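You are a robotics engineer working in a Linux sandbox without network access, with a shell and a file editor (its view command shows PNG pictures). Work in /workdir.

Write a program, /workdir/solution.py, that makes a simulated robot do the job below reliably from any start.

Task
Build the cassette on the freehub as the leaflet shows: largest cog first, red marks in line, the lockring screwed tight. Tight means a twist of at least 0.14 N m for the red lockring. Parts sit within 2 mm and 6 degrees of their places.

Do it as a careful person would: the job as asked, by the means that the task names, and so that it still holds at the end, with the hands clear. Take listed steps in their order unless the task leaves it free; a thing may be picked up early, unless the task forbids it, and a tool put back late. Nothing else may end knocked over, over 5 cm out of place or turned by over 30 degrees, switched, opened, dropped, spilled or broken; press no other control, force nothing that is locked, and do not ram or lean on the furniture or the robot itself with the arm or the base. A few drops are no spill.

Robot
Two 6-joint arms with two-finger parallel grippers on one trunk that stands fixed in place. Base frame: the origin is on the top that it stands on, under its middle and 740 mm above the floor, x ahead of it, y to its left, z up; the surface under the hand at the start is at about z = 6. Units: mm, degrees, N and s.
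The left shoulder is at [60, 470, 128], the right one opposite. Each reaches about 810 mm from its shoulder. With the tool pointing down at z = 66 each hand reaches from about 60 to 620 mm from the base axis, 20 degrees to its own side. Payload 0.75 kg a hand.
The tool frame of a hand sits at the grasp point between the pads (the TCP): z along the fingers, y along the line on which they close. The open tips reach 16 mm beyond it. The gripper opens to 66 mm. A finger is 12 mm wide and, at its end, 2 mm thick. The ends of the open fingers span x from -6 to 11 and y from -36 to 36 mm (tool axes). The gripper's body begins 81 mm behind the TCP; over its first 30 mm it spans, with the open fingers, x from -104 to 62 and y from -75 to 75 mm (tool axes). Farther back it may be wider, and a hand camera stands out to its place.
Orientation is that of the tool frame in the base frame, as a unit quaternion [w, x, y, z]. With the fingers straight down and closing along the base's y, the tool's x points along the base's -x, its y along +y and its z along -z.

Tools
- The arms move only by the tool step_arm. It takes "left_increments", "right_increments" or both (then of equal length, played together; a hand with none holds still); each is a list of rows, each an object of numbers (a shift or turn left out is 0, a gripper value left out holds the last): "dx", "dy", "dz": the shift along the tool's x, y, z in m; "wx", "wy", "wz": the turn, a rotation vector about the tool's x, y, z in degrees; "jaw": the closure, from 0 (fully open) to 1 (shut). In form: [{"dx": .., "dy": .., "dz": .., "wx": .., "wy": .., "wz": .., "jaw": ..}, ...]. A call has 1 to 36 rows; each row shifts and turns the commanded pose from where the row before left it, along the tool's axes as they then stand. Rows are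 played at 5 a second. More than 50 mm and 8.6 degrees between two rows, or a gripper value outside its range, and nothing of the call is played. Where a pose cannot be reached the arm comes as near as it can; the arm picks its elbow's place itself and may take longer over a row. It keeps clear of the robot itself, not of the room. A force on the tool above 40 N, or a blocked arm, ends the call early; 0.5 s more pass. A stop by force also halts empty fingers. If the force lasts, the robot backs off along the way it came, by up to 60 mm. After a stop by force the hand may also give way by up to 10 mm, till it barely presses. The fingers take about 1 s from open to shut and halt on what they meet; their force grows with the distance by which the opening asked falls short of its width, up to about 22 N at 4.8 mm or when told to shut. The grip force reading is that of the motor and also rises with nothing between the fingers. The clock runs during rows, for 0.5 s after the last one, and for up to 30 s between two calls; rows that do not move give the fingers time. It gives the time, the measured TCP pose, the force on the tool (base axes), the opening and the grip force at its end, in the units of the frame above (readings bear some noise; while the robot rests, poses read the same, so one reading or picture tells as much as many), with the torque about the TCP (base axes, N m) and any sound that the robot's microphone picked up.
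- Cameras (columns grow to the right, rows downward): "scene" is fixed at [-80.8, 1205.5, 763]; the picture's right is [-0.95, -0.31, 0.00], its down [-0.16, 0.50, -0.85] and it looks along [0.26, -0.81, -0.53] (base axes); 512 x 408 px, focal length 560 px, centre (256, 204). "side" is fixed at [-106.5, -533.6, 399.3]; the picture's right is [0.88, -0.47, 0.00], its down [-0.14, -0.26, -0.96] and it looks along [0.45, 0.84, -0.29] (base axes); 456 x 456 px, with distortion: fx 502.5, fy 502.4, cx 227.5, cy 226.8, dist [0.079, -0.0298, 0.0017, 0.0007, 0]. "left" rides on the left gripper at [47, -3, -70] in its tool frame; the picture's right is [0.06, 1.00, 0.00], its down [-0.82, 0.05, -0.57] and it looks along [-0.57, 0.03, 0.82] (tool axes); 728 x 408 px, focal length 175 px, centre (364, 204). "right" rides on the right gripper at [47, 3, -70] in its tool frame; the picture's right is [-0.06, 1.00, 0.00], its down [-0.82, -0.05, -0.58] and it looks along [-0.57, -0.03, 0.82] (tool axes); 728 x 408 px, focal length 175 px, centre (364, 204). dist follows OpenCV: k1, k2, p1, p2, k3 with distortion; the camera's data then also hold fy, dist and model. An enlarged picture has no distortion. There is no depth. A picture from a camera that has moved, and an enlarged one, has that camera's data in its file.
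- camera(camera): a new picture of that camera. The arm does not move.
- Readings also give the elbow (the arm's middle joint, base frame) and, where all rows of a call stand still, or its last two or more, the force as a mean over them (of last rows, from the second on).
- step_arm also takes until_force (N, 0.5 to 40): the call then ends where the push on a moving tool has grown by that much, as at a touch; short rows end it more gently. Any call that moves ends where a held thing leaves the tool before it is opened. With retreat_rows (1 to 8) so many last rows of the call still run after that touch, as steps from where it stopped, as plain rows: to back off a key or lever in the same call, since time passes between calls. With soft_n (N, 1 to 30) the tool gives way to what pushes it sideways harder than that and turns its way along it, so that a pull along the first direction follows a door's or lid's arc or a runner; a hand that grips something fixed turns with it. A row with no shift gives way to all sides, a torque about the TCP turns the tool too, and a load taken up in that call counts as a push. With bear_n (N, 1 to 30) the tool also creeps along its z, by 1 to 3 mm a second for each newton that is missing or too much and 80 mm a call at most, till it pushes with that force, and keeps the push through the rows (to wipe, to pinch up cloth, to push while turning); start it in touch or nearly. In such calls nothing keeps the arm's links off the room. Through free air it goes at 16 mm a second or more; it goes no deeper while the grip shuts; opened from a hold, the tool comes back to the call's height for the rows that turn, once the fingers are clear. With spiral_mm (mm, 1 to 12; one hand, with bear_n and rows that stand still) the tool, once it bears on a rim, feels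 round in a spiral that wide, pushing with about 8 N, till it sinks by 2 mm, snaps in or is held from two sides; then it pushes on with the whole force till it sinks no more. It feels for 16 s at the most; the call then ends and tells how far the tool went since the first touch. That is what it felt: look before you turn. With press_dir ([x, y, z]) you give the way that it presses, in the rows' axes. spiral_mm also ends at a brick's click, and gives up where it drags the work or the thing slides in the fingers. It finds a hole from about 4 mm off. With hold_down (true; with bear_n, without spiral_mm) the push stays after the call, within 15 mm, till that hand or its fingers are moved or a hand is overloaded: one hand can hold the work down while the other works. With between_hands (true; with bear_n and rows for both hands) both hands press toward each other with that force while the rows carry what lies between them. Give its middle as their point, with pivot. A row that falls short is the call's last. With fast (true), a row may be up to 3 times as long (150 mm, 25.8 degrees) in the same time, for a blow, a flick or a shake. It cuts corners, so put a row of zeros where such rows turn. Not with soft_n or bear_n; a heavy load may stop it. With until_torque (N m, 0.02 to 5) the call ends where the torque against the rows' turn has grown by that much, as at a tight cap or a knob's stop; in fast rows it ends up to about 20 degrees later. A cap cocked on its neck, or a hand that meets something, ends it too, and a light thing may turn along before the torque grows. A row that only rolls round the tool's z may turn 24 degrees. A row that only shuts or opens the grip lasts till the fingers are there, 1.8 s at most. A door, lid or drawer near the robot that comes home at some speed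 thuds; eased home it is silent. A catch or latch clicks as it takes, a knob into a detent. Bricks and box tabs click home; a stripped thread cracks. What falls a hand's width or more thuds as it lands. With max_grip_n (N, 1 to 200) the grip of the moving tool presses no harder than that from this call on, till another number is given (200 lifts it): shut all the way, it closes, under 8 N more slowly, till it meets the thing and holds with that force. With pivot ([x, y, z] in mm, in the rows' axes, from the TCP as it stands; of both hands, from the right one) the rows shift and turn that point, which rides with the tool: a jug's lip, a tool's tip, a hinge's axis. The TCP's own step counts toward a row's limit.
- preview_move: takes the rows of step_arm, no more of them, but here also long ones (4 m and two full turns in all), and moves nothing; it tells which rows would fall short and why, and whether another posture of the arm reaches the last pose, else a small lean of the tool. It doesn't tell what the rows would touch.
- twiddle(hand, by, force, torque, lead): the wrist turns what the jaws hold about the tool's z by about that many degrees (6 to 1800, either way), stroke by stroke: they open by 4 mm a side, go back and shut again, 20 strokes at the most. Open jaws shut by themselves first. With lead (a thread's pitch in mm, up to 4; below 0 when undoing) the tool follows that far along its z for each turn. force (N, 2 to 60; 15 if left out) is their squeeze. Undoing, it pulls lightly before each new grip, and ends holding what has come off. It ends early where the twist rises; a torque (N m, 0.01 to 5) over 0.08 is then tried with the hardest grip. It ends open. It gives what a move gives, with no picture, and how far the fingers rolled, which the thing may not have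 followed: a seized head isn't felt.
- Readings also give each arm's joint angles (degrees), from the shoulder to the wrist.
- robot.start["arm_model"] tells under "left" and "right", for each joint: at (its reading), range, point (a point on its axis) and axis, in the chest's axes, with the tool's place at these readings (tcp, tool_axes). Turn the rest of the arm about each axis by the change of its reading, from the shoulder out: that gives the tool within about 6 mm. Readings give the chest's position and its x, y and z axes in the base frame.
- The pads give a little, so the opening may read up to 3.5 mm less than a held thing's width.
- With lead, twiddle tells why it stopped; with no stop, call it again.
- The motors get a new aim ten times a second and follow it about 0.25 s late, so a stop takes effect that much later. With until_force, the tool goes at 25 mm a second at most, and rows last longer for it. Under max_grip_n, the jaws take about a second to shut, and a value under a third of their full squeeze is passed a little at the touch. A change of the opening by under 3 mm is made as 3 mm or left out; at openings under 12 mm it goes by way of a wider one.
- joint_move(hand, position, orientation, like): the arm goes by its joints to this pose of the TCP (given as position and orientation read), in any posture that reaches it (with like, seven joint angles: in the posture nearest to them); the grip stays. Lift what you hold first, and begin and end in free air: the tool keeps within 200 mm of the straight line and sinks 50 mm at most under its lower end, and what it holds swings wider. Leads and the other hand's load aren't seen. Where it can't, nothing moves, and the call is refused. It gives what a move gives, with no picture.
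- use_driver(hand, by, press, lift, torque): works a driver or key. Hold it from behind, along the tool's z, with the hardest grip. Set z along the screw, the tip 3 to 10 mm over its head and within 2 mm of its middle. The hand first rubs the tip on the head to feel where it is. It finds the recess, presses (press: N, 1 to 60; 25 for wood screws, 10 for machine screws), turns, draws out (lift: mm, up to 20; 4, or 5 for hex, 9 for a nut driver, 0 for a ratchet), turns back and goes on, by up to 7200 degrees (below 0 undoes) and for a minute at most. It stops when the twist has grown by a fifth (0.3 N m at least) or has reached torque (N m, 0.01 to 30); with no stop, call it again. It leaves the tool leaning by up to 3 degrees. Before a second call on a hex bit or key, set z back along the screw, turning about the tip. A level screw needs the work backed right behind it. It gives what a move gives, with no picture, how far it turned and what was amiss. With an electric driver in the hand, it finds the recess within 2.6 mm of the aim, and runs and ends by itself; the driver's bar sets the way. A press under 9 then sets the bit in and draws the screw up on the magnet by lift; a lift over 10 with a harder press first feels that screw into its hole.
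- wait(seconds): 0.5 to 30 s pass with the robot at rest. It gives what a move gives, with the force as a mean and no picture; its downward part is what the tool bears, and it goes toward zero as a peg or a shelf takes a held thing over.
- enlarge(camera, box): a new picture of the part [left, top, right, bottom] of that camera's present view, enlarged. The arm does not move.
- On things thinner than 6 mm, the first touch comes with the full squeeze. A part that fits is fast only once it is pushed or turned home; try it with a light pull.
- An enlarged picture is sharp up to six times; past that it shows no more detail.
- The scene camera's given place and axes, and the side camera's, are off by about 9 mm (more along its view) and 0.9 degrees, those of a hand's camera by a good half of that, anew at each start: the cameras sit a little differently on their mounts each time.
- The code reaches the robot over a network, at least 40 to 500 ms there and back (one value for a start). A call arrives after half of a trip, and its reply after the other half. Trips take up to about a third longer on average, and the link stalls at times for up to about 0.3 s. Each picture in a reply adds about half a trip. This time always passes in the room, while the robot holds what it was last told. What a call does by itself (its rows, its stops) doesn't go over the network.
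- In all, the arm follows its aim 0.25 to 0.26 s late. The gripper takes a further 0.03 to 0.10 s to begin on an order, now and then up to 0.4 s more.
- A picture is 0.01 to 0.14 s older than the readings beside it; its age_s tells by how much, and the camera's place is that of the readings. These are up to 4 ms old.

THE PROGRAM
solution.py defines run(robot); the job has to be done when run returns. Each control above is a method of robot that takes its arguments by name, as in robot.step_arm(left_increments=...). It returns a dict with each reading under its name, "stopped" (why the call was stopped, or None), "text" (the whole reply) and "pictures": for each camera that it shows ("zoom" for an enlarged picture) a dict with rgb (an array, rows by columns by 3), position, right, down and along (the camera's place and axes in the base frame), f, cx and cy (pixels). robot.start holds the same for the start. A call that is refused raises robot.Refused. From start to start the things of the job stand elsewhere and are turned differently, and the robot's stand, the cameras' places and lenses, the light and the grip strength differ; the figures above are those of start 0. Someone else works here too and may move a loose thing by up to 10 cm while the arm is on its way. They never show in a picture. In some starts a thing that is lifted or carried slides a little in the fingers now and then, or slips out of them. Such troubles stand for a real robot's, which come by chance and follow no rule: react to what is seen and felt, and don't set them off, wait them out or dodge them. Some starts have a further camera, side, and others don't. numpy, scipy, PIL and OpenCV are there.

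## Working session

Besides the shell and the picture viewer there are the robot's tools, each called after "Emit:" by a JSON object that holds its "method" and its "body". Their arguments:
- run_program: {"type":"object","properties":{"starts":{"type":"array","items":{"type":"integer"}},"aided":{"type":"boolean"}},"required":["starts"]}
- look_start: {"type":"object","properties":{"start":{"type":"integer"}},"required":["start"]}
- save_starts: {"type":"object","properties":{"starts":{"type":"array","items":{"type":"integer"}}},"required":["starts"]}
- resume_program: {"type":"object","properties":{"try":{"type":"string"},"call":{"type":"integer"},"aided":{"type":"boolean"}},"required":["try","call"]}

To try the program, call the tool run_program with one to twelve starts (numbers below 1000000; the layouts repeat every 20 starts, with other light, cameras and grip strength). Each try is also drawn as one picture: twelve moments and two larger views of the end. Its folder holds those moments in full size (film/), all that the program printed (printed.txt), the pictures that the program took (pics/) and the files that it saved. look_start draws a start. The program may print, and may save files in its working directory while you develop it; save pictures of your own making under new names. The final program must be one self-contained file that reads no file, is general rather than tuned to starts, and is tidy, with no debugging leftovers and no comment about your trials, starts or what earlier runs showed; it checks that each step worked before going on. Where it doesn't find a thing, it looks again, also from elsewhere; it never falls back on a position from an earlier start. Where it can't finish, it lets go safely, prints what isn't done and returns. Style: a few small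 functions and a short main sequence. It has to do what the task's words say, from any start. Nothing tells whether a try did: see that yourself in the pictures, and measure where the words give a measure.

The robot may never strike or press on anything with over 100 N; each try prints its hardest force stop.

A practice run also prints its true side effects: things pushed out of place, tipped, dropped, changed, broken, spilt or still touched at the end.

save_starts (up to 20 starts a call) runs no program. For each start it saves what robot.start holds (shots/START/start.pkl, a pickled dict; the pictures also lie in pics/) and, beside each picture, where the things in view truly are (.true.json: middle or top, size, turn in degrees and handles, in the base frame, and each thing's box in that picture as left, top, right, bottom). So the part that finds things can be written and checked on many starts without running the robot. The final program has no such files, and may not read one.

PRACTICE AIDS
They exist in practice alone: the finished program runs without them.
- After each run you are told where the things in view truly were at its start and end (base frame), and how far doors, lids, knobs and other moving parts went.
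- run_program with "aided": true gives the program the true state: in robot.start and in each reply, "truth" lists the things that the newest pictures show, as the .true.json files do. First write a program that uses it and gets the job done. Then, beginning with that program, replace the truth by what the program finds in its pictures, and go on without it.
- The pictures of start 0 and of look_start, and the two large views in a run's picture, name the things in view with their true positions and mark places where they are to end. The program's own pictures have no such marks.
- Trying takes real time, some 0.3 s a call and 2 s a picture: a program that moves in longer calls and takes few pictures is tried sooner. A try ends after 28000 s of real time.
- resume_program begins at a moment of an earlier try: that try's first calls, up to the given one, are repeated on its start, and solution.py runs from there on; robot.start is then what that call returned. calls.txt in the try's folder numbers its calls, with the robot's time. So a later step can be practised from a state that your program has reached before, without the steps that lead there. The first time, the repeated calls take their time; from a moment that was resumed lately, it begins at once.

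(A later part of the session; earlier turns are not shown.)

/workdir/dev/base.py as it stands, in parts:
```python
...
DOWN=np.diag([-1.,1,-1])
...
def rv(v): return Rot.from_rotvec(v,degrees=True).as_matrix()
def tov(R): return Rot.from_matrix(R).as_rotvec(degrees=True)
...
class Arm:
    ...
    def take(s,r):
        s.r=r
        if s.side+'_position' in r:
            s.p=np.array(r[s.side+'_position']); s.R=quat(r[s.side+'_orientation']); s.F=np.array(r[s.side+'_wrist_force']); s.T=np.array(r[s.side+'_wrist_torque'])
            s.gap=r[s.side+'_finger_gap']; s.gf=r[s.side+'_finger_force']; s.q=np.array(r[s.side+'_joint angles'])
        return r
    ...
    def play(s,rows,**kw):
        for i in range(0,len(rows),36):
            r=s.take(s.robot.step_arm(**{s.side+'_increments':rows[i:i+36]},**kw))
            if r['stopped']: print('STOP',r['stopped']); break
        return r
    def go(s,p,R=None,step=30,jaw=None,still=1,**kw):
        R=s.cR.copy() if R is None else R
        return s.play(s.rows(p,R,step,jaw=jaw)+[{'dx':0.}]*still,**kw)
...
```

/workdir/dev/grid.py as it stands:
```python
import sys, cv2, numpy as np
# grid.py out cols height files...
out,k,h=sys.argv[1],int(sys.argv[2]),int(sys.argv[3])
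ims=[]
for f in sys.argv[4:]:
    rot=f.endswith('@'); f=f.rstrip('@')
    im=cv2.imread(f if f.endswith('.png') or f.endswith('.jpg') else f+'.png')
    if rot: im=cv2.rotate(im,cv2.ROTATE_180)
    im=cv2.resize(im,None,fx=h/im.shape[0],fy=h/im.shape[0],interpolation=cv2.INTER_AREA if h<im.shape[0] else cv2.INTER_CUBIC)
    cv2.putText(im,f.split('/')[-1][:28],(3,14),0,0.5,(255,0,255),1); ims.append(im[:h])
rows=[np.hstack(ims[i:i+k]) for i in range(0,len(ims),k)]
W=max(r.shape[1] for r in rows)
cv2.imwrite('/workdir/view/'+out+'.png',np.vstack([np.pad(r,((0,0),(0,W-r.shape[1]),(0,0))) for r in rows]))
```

View /workdir/view/a.png

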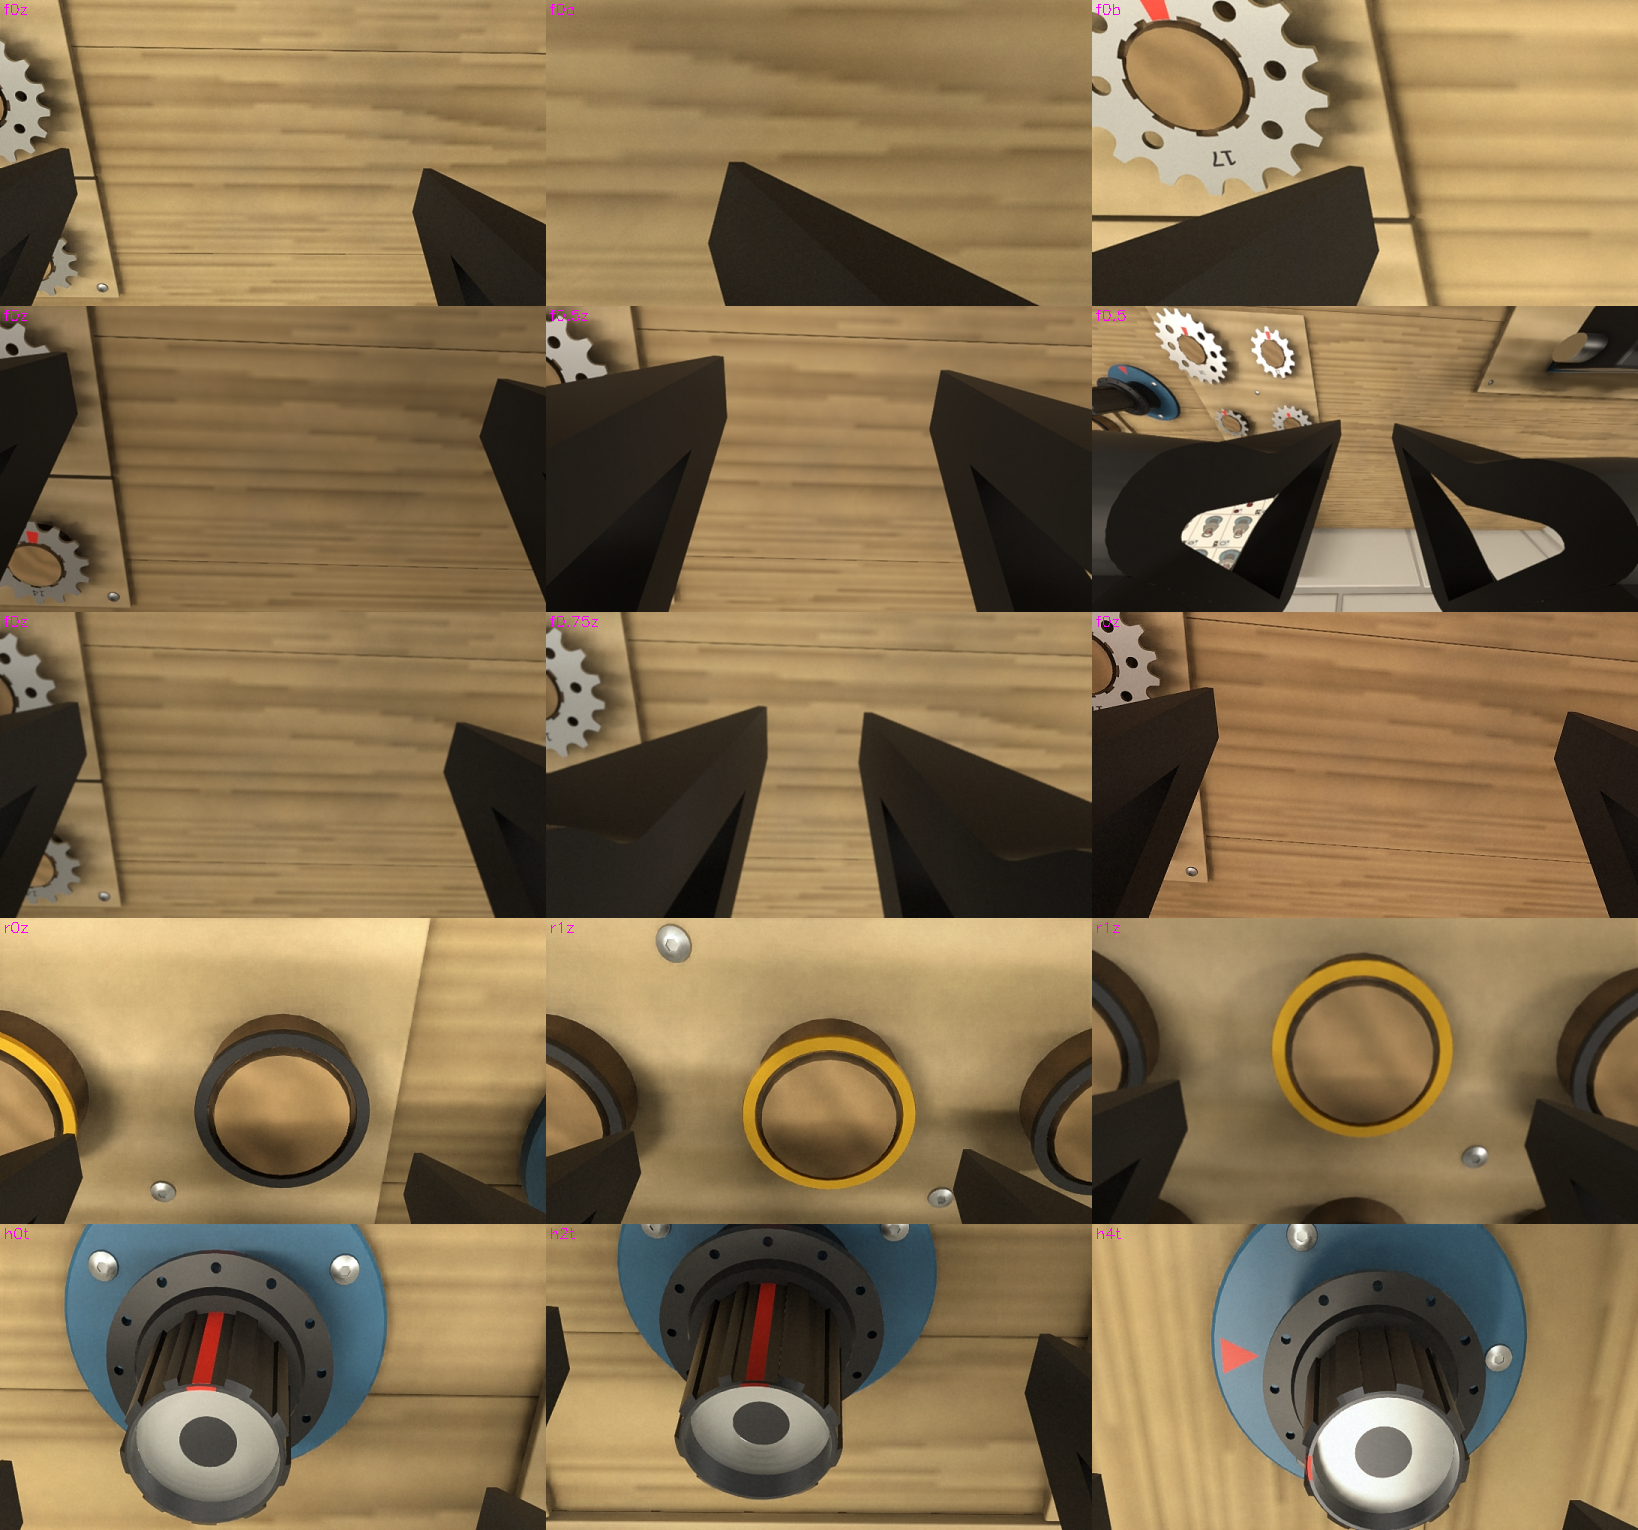

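```bash
cd /workdir; cat > dev/vis.py <<'E'
import pickle, numpy as np, cv2
from scipy.optimize import least_squares
from scipy.spatial.transform import Rotation as Rot
np.set_printoptions(precision=2, suppress=True, linewidth=200)
def T(p=(0,0,0),R=None):
    M=np.eye(4); M[:3,3]=p
    if R is not None: M[:3,:3]=R
    return M
def TV(x): return T(x[:3],Rot.from_rotvec(x[3:6],degrees=True).as_matrix())
def V(M): return np.r_[M[:3,3],Rot.from_matrix(M[:3,:3]).as_rotvec(degrees=True)]
inv=np.linalg.inv
def ap(M,P): return P@M[:3,:3].T+M[:3,3]
def campose(p):
    return T(p['position'],Rot.from_matrix(np.stack([p['right'],p['down'],p['along']],1)).as_matrix())
def load(f):
    d=pickle.load(open(f+'.pkl','rb')); d['C']=campose(d['pic']); d['G']=T(d['p'],d['R']); return d
def px(p,P): return np.array([p['cx']-.5,p['cy']-.5])+p['f']*P[...,:2]/P[...,2:]
def search(p,img,P,Q,reach,sign=1):
    """P edge points, Q points just ahead along the edge (camera frame). Edge where img falls toward the normal."""
    u=px(p,P); t=px(p,Q)-u; t/=np.linalg.norm(t,axis=1)[:,None]+1e-12; n=np.c_[t[:,1],-t[:,0]]
    s=np.arange(-reach-1,reach+1.01,0.5)
    g=(u[:,None]+s[None,:,None]*n[:,None]).astype('f4')
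    v=cv2.remap(img,g[...,0],g[...,1],cv2.INTER_LINEAR,borderValue=np.nan)
    d=v[:,:-2]-v[:,2:]
    d=np.where(np.reshape(sign,(-1,1))==0,abs(d),d*np.reshape(sign,(-1,1)))
    ok=np.isfinite(d).all(1); d=np.nan_to_num(d)
    k=d[:,1:-1].argmax(1)+1; i=np.arange(len(k)); a,b,c=d[i,k-1],d[i,k],d[i,k+1]
    off=np.clip(0.5*(a-c)/np.minimum(a-2*b+c,-1e-6),-.5,.5)
    return u+(s[k+1]+off*.5)[:,None]*n,n,b*ok
def draw(p,pts,k=1,cols=((255,0,255),(0,255,0),(255,255,0))):
    im=cv2.resize(p['rgb'][...,::-1],None,fx=k,fy=k,interpolation=cv2.INTER_CUBIC).copy()
    for u,c in zip(pts,cols):
        for x,y in (u+.5)*k:
            if 0<=x<im.shape[1] and 0<=y<im.shape[0]: im[int(y),int(x)]=c
    return im
E
cat > dev/g2.py <<'E'
import sys; sys.path.insert(0,'dev')
from vis import *
starts=[0,4,11,10]
D={s:[load(f'runs/004_start{s}/{n}') for n in ['f0z','f0a','f0b','f0.25z','f0.5z','f0.75z']] for s in starts}
for s in starts: print(s,V(inv(D[s][0]['G'])@D[s][0]['C']),[d['gap'] for d in D[s]],[d['pic']['f'] for d in D[s]])
# silhouette corners by polygon approx
def corners(d):
    p=d['pic']; g=cv2.GaussianBlur(p['rgb'][...,0].astype('f4'),(0,0),0.8)
    m=(g<(np.percentile(g,3)*1.2+np.percentile(g,75)*.8)/2).astype('u1'); m=cv2.morphologyEx(m,cv2.MORPH_OPEN,np.ones((5,5)))
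    cs=[c for c in cv2.findContours(m,cv2.RETR_EXTERNAL,cv2.CHAIN_APPROX_NONE)[0] if cv2.contourArea(c)>3000 and c[:,0,1].max()>405]
    out={}
    for c in cs:
        c=c[:,0]; s=1 if c[:,0].max()>725 else -1
        A=c[np.argmin(c[:,1]+s*.6*c[:,0])]; B=c[np.argmin(s*c[:,0]+.1*c[:,1])]
        out[s]=(A,B)
    return out
obs=[(i,d,s,c) for i,st in enumerate(starts) for d in D[st] for s,c in corners(d).items()]
M0=[inv(D[s][0]['G'])@D[s][0]['C'] for s in starts]
def model(g,gap,s):
    A=np.array([g[0],gap/2+g[1],g[2]]); B=np.array([g[3],gap/2+g[4],g[5]]); P1=A+g[6:9]
    P0=P1+np.array([g[9],g[10],-1])*25; P2=B+np.array([g[11],g[12],-1])*25
    return np.array([P0,P1,A,B,P2])*[1,s,1]
g0=np.array([9,0,16,-3,0,16,0,2,0,.1,.4,-.4,0.05])
def cams(x): return [T(x[13+6*i:16+6*i])@M0[i]@TV(np.r_[0,0,0,x[16+6*i:19+6*i]]) for i in range(4)]
def prior(x): return np.r_[(x[13:].reshape(4,6)/[4,4,4,.4,.4,.4]).ravel(),(x[:13]-g0)/np.r_[[10]*6,1,1,1,[.5]*4]]*.2
def r1(x):
    C=cams(x); return np.r_[np.concatenate([(px(d['pic'],ap(inv(C[i]),model(x,d['gap'],s)[2:4]))-np.array(c)).ravel() for i,d,s,c in obs]),prior(x)*5]
o=least_squares(r1,np.r_[g0,np.zeros(24)],loss='soft_l1'); x=o.x; print(x[:13],x[13:].reshape(4,6),np.median(abs(o.fun)))
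def pts(x,d,s,C,L):
    m=model(x,d['gap'],s); seg=[(m[1]+(m[0]-m[1])*L,m[1],20),(m[1],m[2],3),(m[2],m[3],14),(m[3],m[3]+(m[4]-m[3])*L,20)]
    P=np.concatenate([a+(b-a)*np.linspace(.12 if n>3 else .35,.88 if n>3 else .65,n)[:,None] for a,b,n in seg]); Q=P+np.concatenate([np.tile((b-a)*.01*s,(n,1)) for a,b,n in seg])
    return ap(inv(C),P),ap(inv(C),Q)
for reach,L in [(12,.15),(10,.3),(8,.6),(5,1),(3,1),(2,1)]:
    C=cams(x); E=[]
    for i,d,s,c in obs:
        img=cv2.GaussianBlur(d['pic']['rgb'][...,0].astype('f4'),(0,0),0.8)
        E.append(search(d['pic'],img,*pts(x,d,s,C[i],L),reach,1))
    def r2(x):
        C=cams(x); return np.r_[np.concatenate([((px(d['pic'],pts(x,d,s,C[i],L)[0])-e[0])*e[1]).sum(1)*(e[2]>10) for (i,d,s,c),e in zip(obs,E)]),prior(x)]
    o=least_squares(r2,x,loss='soft_l1',f_scale=.3); x=o.x; f=o.fun[abs(o.fun)>0]; print(len(f),np.percentile(abs(f),[50,90]))
np.set_printoptions(precision=3); print(x[:13]); print(x[13:].reshape(4,6)); print(model(x,0,1))
i,d,s,c=obs[7]; cv2.imwrite('view/a.png',draw(d['pic'],[px(d['pic'],pts(x,d,s,cams(x)[i],1)[0]),E[7][0]],2))
np.save('dev/fing.npy',x)
E
python3 dev/g2.py
```

```text
0 [ 46.53  -2.99 -69.56 -28.09 -26.37  83.7 ] [66.0, 66.0, 66.0, 49.9, 32.9, 16.1] [708.1, 1324.4, 1300.3, 708.1, 708.1, 701.2]
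4 [ 47.54  -2.45 -69.37 -28.03 -26.34  83.59] [65.9, 65.9, 65.9, 50.0, 33.1, 16.9] [715.2, 1349.4, 1300.3, 708.1, 708.1, 708.1]
11 [ 46.92  -2.26 -69.29 -28.08 -26.46  83.68] [66.0, 66.0, 66.0, 49.9, 33.0, 16.9] [701.2, 1324.4, 1300.3, 701.2, 708.1, 708.1]
10 [ 46.19  -3.01 -69.08 -28.06 -26.39  83.6 ] [66.0, 66.0, 66.0, 49.9, 33.0, 16.9] [701.2, 1324.4, 1300.3, 701.2, 701.2, 701.2]
[ 8.71  0.38 18.11 -0.72  0.38 18.45 -0.    2.    0.    0.1   0.4  -0.4   0.05] [[ 12.61  10.51  -0.91  -0.03  -3.38  -0.82]
 [  0.1   -3.55  -7.48  -0.03  -0.39  -0.68]
 [-10.27   0.09   7.21   0.11  -0.66  -0.4 ]
 [ -0.5    2.37   0.2    0.03  -0.6    0.08]] 0.6906010767668249
1994 [0.23 0.65]
2021 [0.24 0.6 ]
2015 [0.25 0.59]
1936 [0.25 0.6 ]
1934 [0.26 0.6 ]
1935 [0.26 0.59]
[ 9.396  0.022 17.18  -0.542 -0.069 17.035 -0.003  1.491  0.143  0.201  0.443 -0.359  0.101]
[[11.658  4.212  0.014  0.028  0.036 -0.268]
 [ 0.401 -4.4   -7.634 -0.086  0.017 -0.474]
 [-9.661 -1.352  7.646 -0.423  0.178 -0.073]
 [-1.107  1.244 -0.366  0.558 -0.007  0.321]]
[[14.406 12.588 -7.677]
 [ 9.393  1.512 17.323]
 [ 9.396  0.022 17.18 ]
 [-0.542 -0.069 17.035]
 [-9.523  2.461 -7.965]]
```

```bash
cd /workdir; cat >> dev/vis.py <<'E'
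PH=np.array([0,43,49,56,64,71,79,86,94,109,131,154,180.]); PR=np.array([1.5,1.5,1.05,.41,-.4,-1.09,-1.81,-2.32,-2.74,-3.29,-3.76,-4.04,-4.14])
def pitch(N): return 6.35/np.sin(np.pi/N)
def cog(N,ph=(-20,20,60,75,115,160,200,245,285,300)):
    def f(b):
        r=pitch(N)+np.interp(abs((b+180)%360-180),PH,PR); a=np.radians(b/N)+np.pi
        return np.c_[r*np.cos(a),r*np.sin(a),0*a]
    b=(np.arange(N)[:,None]*360+np.array(ph)).ravel().astype(float)
    return f(b),f(b)+f(b+3)-f(b-3)
def circle(r,z=0,a0=0,a1=360,n=72):
    a=np.radians(np.linspace(a0,a1,n,endpoint=False)+(a1-a0)/n/2); f=lambda a:np.c_[r*np.cos(a),r*np.sin(a),z+0*a]
    return f(a),f(a)+f(a+.01)-f(a-.01)
def chan(p,w,s=.7): return cv2.GaussianBlur(p['rgb'].astype('f4')@np.array(w,'f4'),(0,0),s)
NUM=dict(nineteen=19,eighteen=18,seventeen=17,sixteen=16,fifteen=15,fourteen=14,thirteen=13,twelve=12)
def layout(start):
    import json
    t=json.load(open(f'/workdir/shots/{start%20}/pics/000_scene.true.json'))['things']
    return [(NUM[x['name'].split('-')[0]],T([*x['centre'][:2],22],Rot.from_euler('z',x['yaw']+90,degrees=True).as_matrix())) for x in t if 'tooth' in x['name']]
def truecam(d,start,C=None,verbose=False):
    """camera pose from the cogs' true places, in a wide picture"""
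    p=d['pic']; rgb=p['rgb'].astype('f4'); L=layout(start)
    if C is None:
        # coarse: overlap of cog discs with grey mask
        C=d['C']; b=cv2.GaussianBlur(rgb,(0,0),1.); m=((b[...,2]/(b[...,0]+1)>0.68)&(b[...,2]>60)&(b[...,2]<1.1*b[...,0])).astype('f4'); m=cv2.GaussianBlur(m,(0,0),3)
        Pin=np.concatenate([ap(M,circle((pitch(N)+13)/2,n=16)[0]) for N,M in L]); Pout=np.concatenate([ap(M,circle(r,n=8)[0]) for N,M in L for r in (8,pitch(N)+8)])
        def sc(x):
            Ci=inv(T(x[:3])@C@TV(np.r_[0,0,0,x[3:]])); g=lambda P:cv2.remap(m,*px(p,ap(Ci,P)).astype('f4').T[:,None],cv2.INTER_LINEAR).mean()
            return g(Pin)-g(Pout)
        rng=np.random.default_rng(0); mu=np.zeros(6); sd=np.array([10,10,8,3,3,3.])
        for it in range(14):
            X=mu+sd*rng.standard_normal((400,6)); s=np.array([sc(x) for x in X]); e=X[np.argsort(-s)[:30]]; mu=e.mean(0); sd=e.std(0)*1.15
        C=T(mu[:3])@C@TV(np.r_[0,0,0,mu[3:]])
    img=chan(p,[-.3,0,1.3],.6)
    P=np.concatenate([ap(M,cog(N)[0]) for N,M in L]); Q=np.concatenate([ap(M,cog(N)[1]) for N,M in L]); bias=0
    for reach in (3,3,2,2,1.5,1.5,1,1):
        Ci=inv(C); k=ap(Ci,P)[:,2]>20; e,n,w=search(p,img,ap(Ci,P[k]),ap(Ci,Q[k]),reach,-1); ok=w>15
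        f=lambda x:(((px(p,ap(inv(C@TV(x)),P[k][ok]))-e[ok])*n[ok]).sum(1)-x[6])
        o=least_squares(f,np.zeros(7),loss='cauchy',f_scale=.2*reach); C=C@TV(o.x)
    if verbose: print('n',ok.sum(),'res',np.percentile(abs(o.fun),[50,90]),'bias',o.x[6].round(2),end=' ')
    return C,np.median(abs(o.fun))
E
cat > dev/g3.py <<'E'
import sys; sys.path.insert(0,'dev')
from vis import *
x=np.load('dev/fing.npy'); out={}
for i,s in enumerate([0,4,11,10]):
    d=load(f'runs/004_start{s}/f0z'); M0=inv(d['G'])@d['C']; M=T(x[13+6*i:16+6*i])@M0@TV(np.r_[0,0,0,x[16+6*i:19+6*i]])
    for n in ['h0','h1','h2','h3','h4','h5','h6']:
        d=load(f'runs/004_start{s}/{n}'); C,r=truecam(d,s,verbose=True); out[s,n]=(C,r)
        G=C@inv(M); Gr=d['C']@inv(M0)
        print(s,n,'dp',G[:3,3]-Gr[:3,3],'drot',V(G@inv(Gr))[3:])
pickle.dump(out,open('dev/cams.pkl','wb'))
E
python3 dev/g3.py
```

```text
n 707 res [0.19 0.52] bias 0.44 0 h0 dp [ 0.56 -5.35  0.22] drot [ 0.06 -2.61 -2.75]
n 622 res [0.17 0.51] bias 0.48 0 h1 dp [ 0.43 -5.09  0.6 ] drot [ 0.23 -2.62 -2.73]
n 692 res [0.21 0.6 ] bias 0.44 0 h2 dp [ 0.52 -5.56  0.09] drot [-0.04 -2.54 -2.82]
n 739 res [0.22 0.55] bias 0.42 0 h3 dp [ 0.26 -3.67  0.46] drot [-0.07 -2.6  -2.77]
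n 137 res [0.18 1.18] bias 0.14 0 h4 dp [ 0.9  -5.02  5.08] drot [-0.14 -1.22 -3.04]
n 819 res [0.17 0.43] bias 0.4 0 h5 dp [ 0.2  -6.14 -0.1 ] drot [ 0.21 -2.71 -2.48]
n 667 res [0.2  0.54] bias 0.44 0 h6 dp [ 0.5  -5.2   0.67] drot [ 0.  -2.5 -2.8]
n 708 res [0.2  0.59] bias 0.39 4 h0 dp [ 2.83  0.04 -0.12] drot [ 1.19 -1.43  1.5 ]
n 659 res [0.2  0.47] bias 0.36 4 h1 dp [ 2.24 -0.19  0.26] drot [ 1.26 -1.31  1.51]
n 707 res [0.19 0.64] bias 0.34 4 h2 dp [ 2.8   0.11 -0.19] drot [ 1.12 -1.47  1.45]
n 764 res [0.21 0.56] bias 0.32 4 h3 dp [2.31 0.1  0.16] drot [ 1.02 -1.4   1.49]
n 165 res [0.17 0.38] bias 0.32 4 h4 dp [ 2.38 -1.04  0.14] drot [ 1.4  -1.47  1.47]
n 782 res [0.17 0.46] bias 0.33 4 h5 dp [ 2.67 -0.59 -0.51] drot [ 1.34 -1.48  1.85]
n 691 res [0.21 0.57] bias 0.38 4 h6 dp [ 2.67  0.22 -0.09] drot [ 1.17 -1.36  1.43]
n 673 res [0.2  0.54] bias 0.55 11 h0 dp [4.59 2.71 0.56] drot [ 2.28 -0.69 -1.89]
n 586 res [0.2  0.52] bias 0.53 11 h1 dp [4.23 2.3  0.99] drot [ 2.25 -0.44 -1.76]
n 642 res [0.21 0.6 ] bias 0.52 11 h2 dp [5.02 3.14 0.76] drot [ 2.19 -0.76 -1.96]
n 663 res [0.24 0.56] bias 0.48 11 h3 dp [4.13 3.64 1.06] drot [ 2.12 -0.63 -1.88]
n 62 res [0.15 1.35] bias -1.12 11 h4 dp [-18.43  12.58   7.91] drot [2.96 3.76 3.74]
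n 829 res [0.19 0.55] bias 0.5 11 h5 dp [4.93 2.61 0.44] drot [ 2.39 -0.78 -1.45]
n 626 res [0.22 0.59] bias 0.58 11 h6 dp [4.37 2.73 0.74] drot [ 2.25 -0.68 -1.98]
n 714 res [0.24 0.63] bias 0.82 10 h0 dp [2.85 0.94 0.61] drot [ 1.24 -1.15 -1.12]
n 595 res [0.27 0.61] bias 0.81 10 h1 dp [1.82 0.61 1.22] drot [ 1.28 -1.01 -1.16]
n 561 res [0.2  0.61] bias 0.81 10 h2 dp [2.98 0.77 0.43] drot [ 1.19 -1.25 -1.24]
n 551 res [0.25 0.56] bias 0.73 10 h3 dp [1.85 2.57 1.19] drot [ 1.04 -1.13 -1.15]
n 100 res [0.18 0.58] bias 0.68 10 h4 dp [-0.11 -0.89  0.76] drot [ 1.35 -1.29 -1.2 ]
n 727 res [0.22 0.54] bias 0.72 10 h5 dp [2.75 0.67 0.37] drot [ 1.33 -1.17 -0.77]
n 664 res [0.24 0.68] bias 0.84 10 h6 dp [2.28 0.59 0.83] drot [ 1.18 -1.13 -1.24]
```

```bash
cd /workdir; cat > dev/g4.py <<'E'
import sys; sys.path.insert(0,'dev')
from vis import *
cams=pickle.load(open('dev/cams.pkl','rb'))
V_=[]
for s in [0,4,11,10]:
    for n in ['h0','h1','h2','h3','h5','h6']:
        w=load(f'runs/004_start{s}/{n}')
        for z in 'zt':
            d=load(f'runs/004_start{s}/{n}{z}'); V_.append((d,cams[s,n][0]@inv(w['C'])@d['C'],s,n+z))
# plane sweep: for each height, polar-average gradient about the hub axis
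c=np.array([300,230.])
def sweep(c,rs,zs):
    a=np.radians(np.arange(0,360,6)); A=np.zeros((len(zs),len(rs)-2)); 
    for d,C,s,n in V_:
        if s not in(0,4): continue
        img=np.log(chan(d['pic'],[.3,.3,.4],.7)+8); Ci=inv(C)
        for i,z in enumerate(zs):
            P=np.stack([c[0]+rs[:,None]*np.cos(a),c[1]+rs[:,None]*np.sin(a),z+0*rs[:,None]*a],-1); u=px(d['pic'],ap(Ci,P)).astype('f4')
            v=cv2.remap(img,u[...,0],u[...,1],cv2.INTER_LINEAR,borderValue=np.nan); A[i]+=np.nan_to_num(np.minimum(abs(v[2:]-v[:-2]),.25)).mean(1)
    return A
from scipy.optimize import minimize
# centre from the dark disc on top
best=None
rs=np.arange(3,48,.15); zs=np.arange(0,85,.3)
o=minimize(lambda c:-sweep(c,np.arange(38,46,.15),np.arange(4,13,1.)).max(),c,method='Nelder-Mead',options=dict(xatol=.05,initial_simplex=[c,c+[2,0],c+[0,2]],maxfev=40)); c=o.x; print(c)
A=sweep(c,rs,zs)
from scipy.ndimage import maximum_filter
k=np.argwhere((A==maximum_filter(A,(9,5))))
for i,j in sorted(k,key=lambda q:-A[q[0],q[1]])[:16]: print('r',rs[j+1].round(2),'z',zs[i].round(2),A[i,j].round(2))
cv2.imwrite('view/a.png',cv2.resize((A/A.max()*255).astype('u1')[::-1],None,fx=1.5,fy=3))
E
python3 dev/g4.py; cd runs; python3 - <<'E'
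import cv2,numpy as np
a=cv2.imread('/workdir/view/a.png'); b=cv2.imread('004_start0/h6t.png')[:,100:600]; b=cv2.resize(b,None,fx=a.shape[0]/408,fy=a.shape[0]/408,interpolation=cv2.INTER_CUBIC)
b=(255*(b/255.)**.6).astype('u1')
cv2.imwrite('/workdir/view/a.png',np.hstack([a,b]))
E
```

```text
[304.21 230.3 ]
r 4.95 z 30.9 1.7
r 4.8 z 29.1 1.68
r 4.05 z 34.5 1.66
r 3.15 z 60.6 1.57
r 5.1 z 38.1 1.53
r 4.8 z 44.7 1.49
r 4.65 z 46.2 1.48
r 3.15 z 65.1 1.46
r 3.3 z 52.8 1.4
r 4.05 z 58.5 1.38
r 3.6 z 21.6 1.36
r 3.9 z 18.6 1.27
r 3.75 z 16.5 1.24
r 3.6 z 0.6 1.22
r 3.15 z 11.1 1.22
r 3.3 z 45.6 1.21
```

View /workdir/view/a.png

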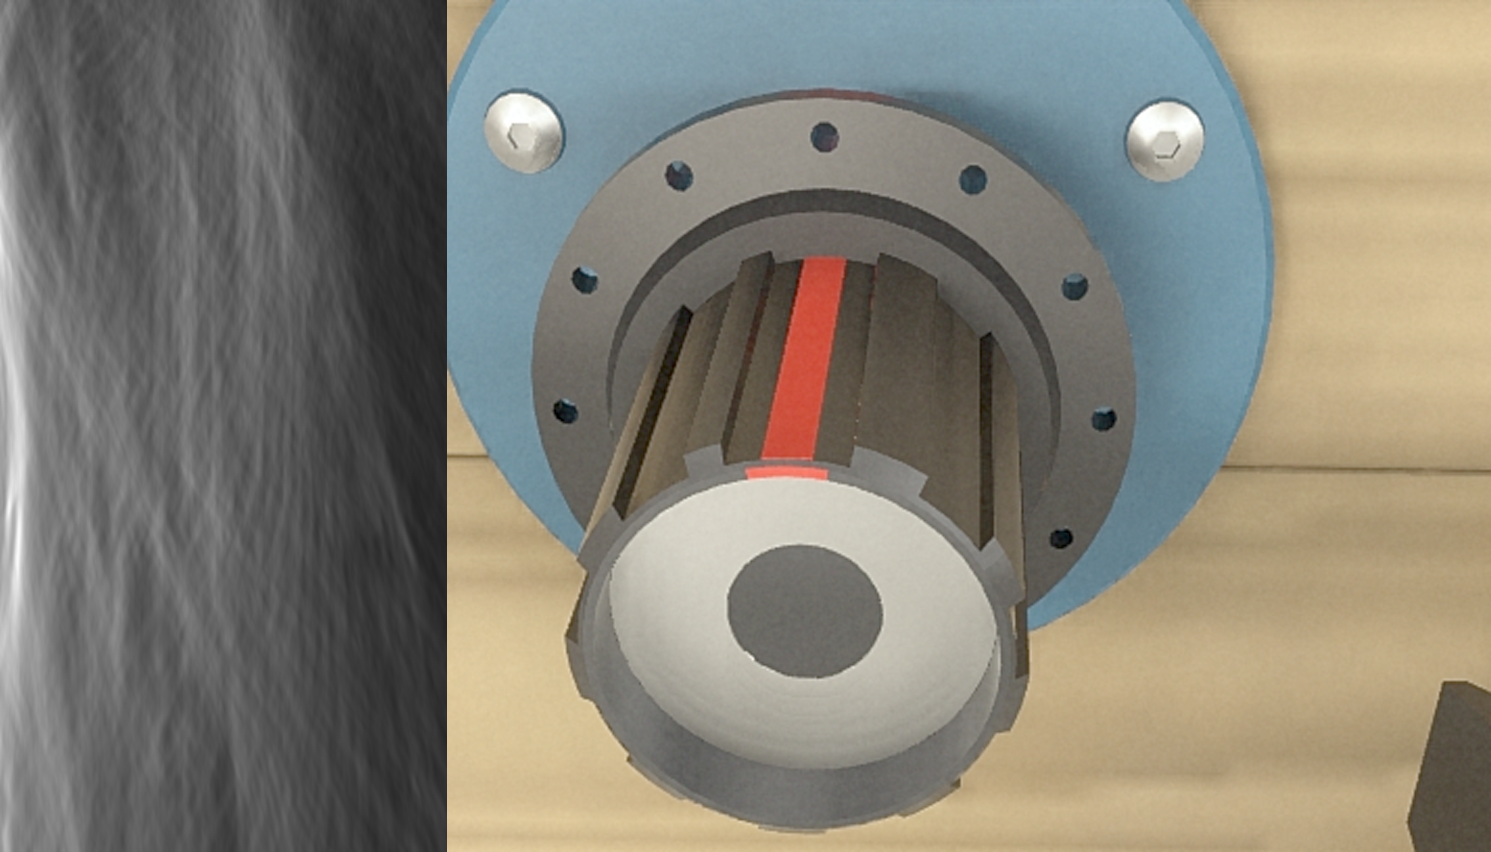

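```bash
cd /workdir; python3 - <<'E'
s=open('dev/g4.py').read()
a=s.index('o=minimize'); b=s.index('A=sweep(c,rs,zs)')
s=s[:a]+'''
rays=[]
for d,C,s,n in V_:
    if n[-1]!='t' or s not in (0,4): continue
    g=chan(d['pic'],[0,0,1],1.); rgb=d['pic']['rgb'].astype(float)
    m=((g>110)&(rgb[...,0]>.85*rgb[...,2])&(rgb[...,2]>.65*rgb[...,0])).astype('u1'); cs,h=cv2.findContours(m,cv2.RETR_CCOMP,cv2.CHAIN_APPROX_NONE)
    cs=[c for c,k in zip(cs,h[0]) if k[3]>=0 and cv2.contourArea(c)>800]
    if len(cs)!=1: continue
    (x,y),_,_=cv2.fitEllipse(cs[0]); p=d['pic']; r=C[:3,:3]@[(x+.5-p['cx'])/p['f'],(y+.5-p['cy'])/p['f'],1]; rays.append((C[:3,3],r/np.linalg.norm(r)))
A=sum(np.eye(3)-np.outer(r,r) for o,r in rays); X=np.linalg.solve(A,sum((np.eye(3)-np.outer(r,r))@o for o,r in rays)); print(X,[np.linalg.norm(np.cross(X-o,r)).round(2) for o,r in rays])
c=X[:2]; zs=np.arange(0,95,.3)
'''+s[b:]
open('dev/g4.py','w').write(s)
E
python3 dev/g4.py
```

```text
[310.42 215.18  64.73] [np.float64(0.18), np.float64(0.24), np.float64(0.14), np.float64(0.38), np.float64(0.11), np.float64(0.14), np.float64(1.06), np.float64(0.14), np.float64(0.25), np.float64(0.52), np.float64(0.27)]
r 6.0 z 64.8 4.78
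r 15.45 z 72.6 3.53
r 16.05 z 71.7 3.41
r 21.15 z 30.6 3.05
r 14.85 z 65.1 3.03
r 20.4 z 34.2 2.77
r 17.4 z 70.2 2.53
r 28.2 z 29.1 2.39
r 17.85 z 59.4 2.03
r 17.55 z 57.9 2.0
r 16.5 z 62.4 2.0
r 16.35 z 33.6 1.81
r 17.7 z 51.9 1.76
r 19.05 z 57.3 1.69
r 43.2 z 6.0 1.68
r 15.6 z 30.6 1.62
```

```bash
cd /workdir; cat > dev/g5.py <<'E'
import sys; sys.path.insert(0,'dev')
from vis import *
from scipy.sparse import lil_matrix
cams=pickle.load(open('dev/cams.pkl','rb'))
V_=[]
for s in [0,4,11]:
    for n in ['h0','h1','h2','h3','h5','h6']:
        w=load(f'runs/004_start{s}/{n}'); ds=[load(f'runs/004_start{s}/{n}{z}') for z in 'zt']
        V_.append((ds,[T([-310.3,-215.1,0])@cams[s,n][0]@inv(w['C'])@d['C'] for d in ds],s,n))
# name, r, z, arc centre (0 far,180 near), half arc, channel, sign
G=[.3,.3,.4]; B=[-.7,0,.7]
F=[('dark',6,64.8,0,180,G,1),('bright',14.85,65.1,0,70,G,-1),('collar_in',15,72,180,75,G,-1),('shoulder',20.5,34,180,70,G,-1),('shfoot',20.5,29,180,50,G,1),('flange',28.1,29,180,110,B,1),('base',43,4.5,180,120,B,-1),('collar_out',16,72,0,40,G,0)]
def P(f,r,z,C):
    a=np.degrees(np.arctan2(-C[1,3],-C[0,3]))+f[3]; return circle(r,z,a-f[4],a+f[4],48)
x=np.r_[np.array([f[1:3] for f in F]).ravel(),np.zeros(7*len(V_))]; x0=x.copy(); K=2*len(F)
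imgs={(i,j,k):chan(d['pic'],f[5]) for i,v in enumerate(V_) for j,d in enumerate(v[0]) for k,f in enumerate(F)}
def cam(x,i,j): return TV(x[K+7*i:K+7*i+6])@V_[i][1][j]
for reach in (8,6,4,3,2,2):
    E={}
    for (i,j,k),img in imgs.items():
        C=cam(x,i,j); p,q=P(F[k],*x[2*k:2*k+2],V_[i][1][j]); pic=V_[i][0][j]['pic']; E[i,j,k]=search(pic,img,ap(inv(C),p),ap(inv(C),q),reach,F[k][6])
    def res(x):
        Ci={(i,j):inv(cam(x,i,j)) for i in range(len(V_)) for j in (0,1)}
        return np.r_[np.concatenate([(((px(V_[i][0][j]['pic'],ap(Ci[i,j],P(F[k],*x[2*k:2*k+2],V_[i][1][j])[0]))-e[0])*e[1]).sum(1)+x[K+7*i+6]*F[k][6]*(F[k][5]==G))*(e[2]>4) for (i,j,k),e in E.items()]),(x[K:].reshape(-1,7)*[1,1,1,2,2,2,2]).ravel()*.7]
    S=lil_matrix((48*len(E)+7*len(V_),len(x)))
    for m,(i,j,k) in enumerate(E): S[48*m:48*m+48,2*k:2*k+2]=1; S[48*m:48*m+48,K+7*i:K+7*i+7]=1
    for m in range(7*len(V_)): S[48*len(E)+m,K+m]=1
    o=least_squares(res,x,loss='soft_l1',f_scale=.3,jac_sparsity=S,max_nfev=15); x=o.x
r=o.fun[:48*len(E)].reshape(-1,len(F),48)
for k,f in enumerate(F): print(f[0],x[2*k:2*k+2],np.percentile(abs(r[:,k][r[:,k]!=0]),[50,90]))
print(x[K:].reshape(-1,7).mean(0),x[K:].reshape(-1,7).std(0))
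out=[]
for i,j,z in [(5,1,70),(5,0,6)]:
    pic=V_[i][0][j]['pic']; R=22 if z>50 else 46; g=(np.arange(700)-349.5)/350*R; Y,X=np.meshgrid(g,g)
    u=px(pic,ap(inv(cam(x,i,j)),np.stack([X,Y,z+0*X],-1))).astype('f4'); im=cv2.remap(pic['rgb'],u[...,0],u[...,1],cv2.INTER_CUBIC)[...,::-1]; im=(255*(im/255.)**.6).astype('u1').copy()
    for rr in ((16,17,18) if z>50 else (30,35,40)): cv2.circle(im,(350,350),int(round(rr*350/R)),(255,0,0),1)
    cv2.line(im,(350,0),(350,700),(0,255,0)); out.append(im)
cv2.imwrite('view/a.png',np.hstack(out))
E
python3 dev/g5.py
```

```text
dark [ 6.06 65.02] [0.15 0.4 ]
bright [14.85 65.17] [0.2  0.53]
collar_in [14.96 71.66] [0.2  1.37]
shoulder [20.11 33.48] [0.13 0.32]
shfoot [21.11 30.37] [0.12 0.27]
flange [28.23 28.62] [0.29 0.91]
base [44.2   4.19] [0.16 0.42]
collar_out [15.79 72.25] [0.65 2.25]
[ 0.07  0.01 -0.04 -0.    0.04  0.    0.17] [0.19 0.14 0.74 0.04 0.28 0.   0.06]
```

View /workdir/view/a.png

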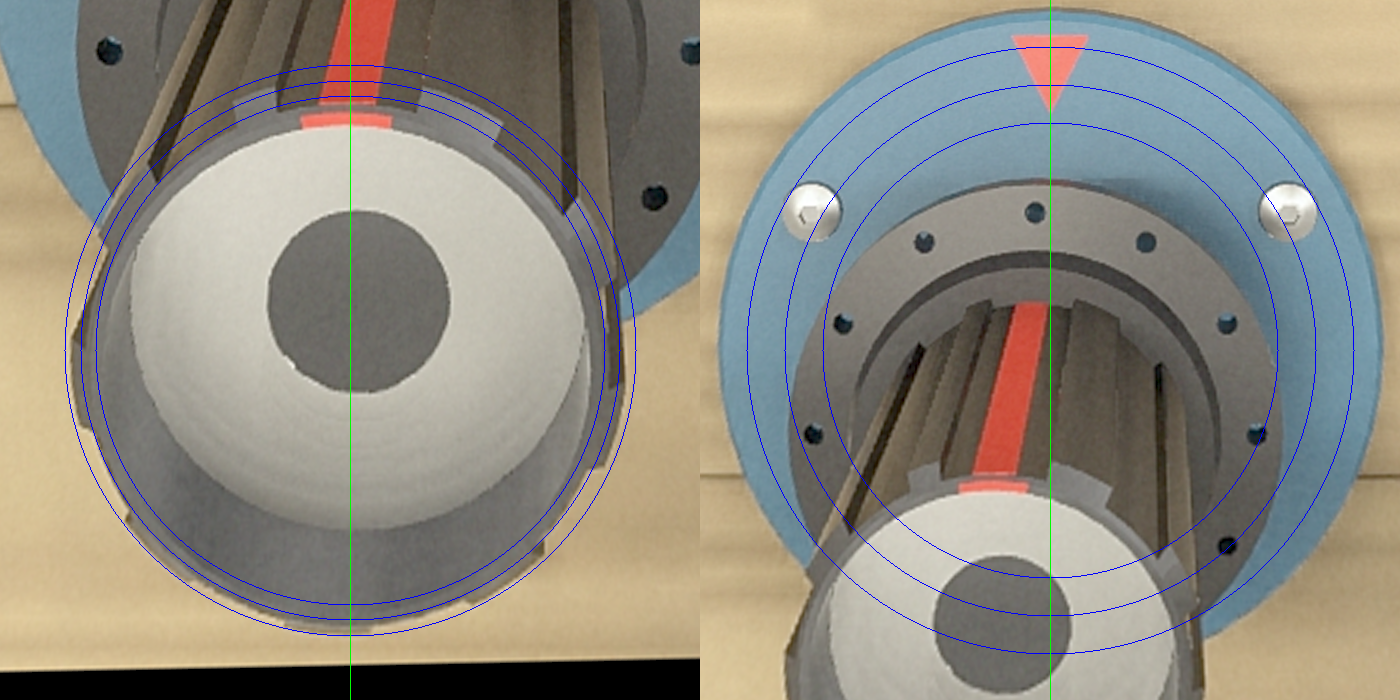

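```bash
cd /workdir
cat > dev/e3.py <<'E'
def jac(model,q):
    M=np.eye(4); ax=[]
    for a0,a,pt,u in zip(model['at'],q,model['point'],model['axis']):
        u=np.array(u); pt=np.array(pt)
        if not u.any(): continue
        ax.append((M[:3,:3]@u,M[:3,:3]@pt+M[:3,3])); S=np.eye(4); S[:3,:3]=rv(u*(a-a0)); S[:3,3]=pt-S[:3,:3]@pt; M=M@S
    t=M[:3,:3]@model['tcp']+M[:3,3]
    return np.array([np.r_[np.radians(np.cross(u,t-p)),u] for u,p in ax]).T
def run(robot):
    L=Arm(robot,'left'); m=robot.start['arm_model']['left']
    def rep(tag):
        J=jac(m,L.q); e=np.r_[L.p-L.cp,tov(L.R@L.cR.T)]
        print(tag,'err',e,'dq',np.linalg.solve(J,e),'F',L.F,'t',L.r['time'])
    def dither(A,n,hold=1):
        J=jac(m,L.q); p,R=L.cp.copy(),L.cR.copy(); rows=[]
        for k in range(n+1):
            d=J@(np.array([1,1,-1,1,1,1.])*A*(1-k/n)*(-1)**k); rows+=L.rows(p+d[:3],rv(d[3:])@R,step=50)+[{'dx':0.}]*(hold-1)
        L.play(rows)
    c=np.array([310,215,130.])
    for A,n,h in [(0,0,0),(1.,12,1),(2,16,1),(1.,12,2)]:
        for d in ([30,20,30],[-30,-20,-30],[20,-30,-30],[0,0,40]):
            L.go(c+d,DOWN); L.go(c,DOWN); 
            if A: dither(A,n,h)
            rep(f'A{A} n{n} h{h}')
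    robot.wait(seconds=5); L.take(robot.wait(seconds=.5)); rep('wait')
E
cat dev/base.py dev/e3.py > solution.py
```

```text
(no output)
```

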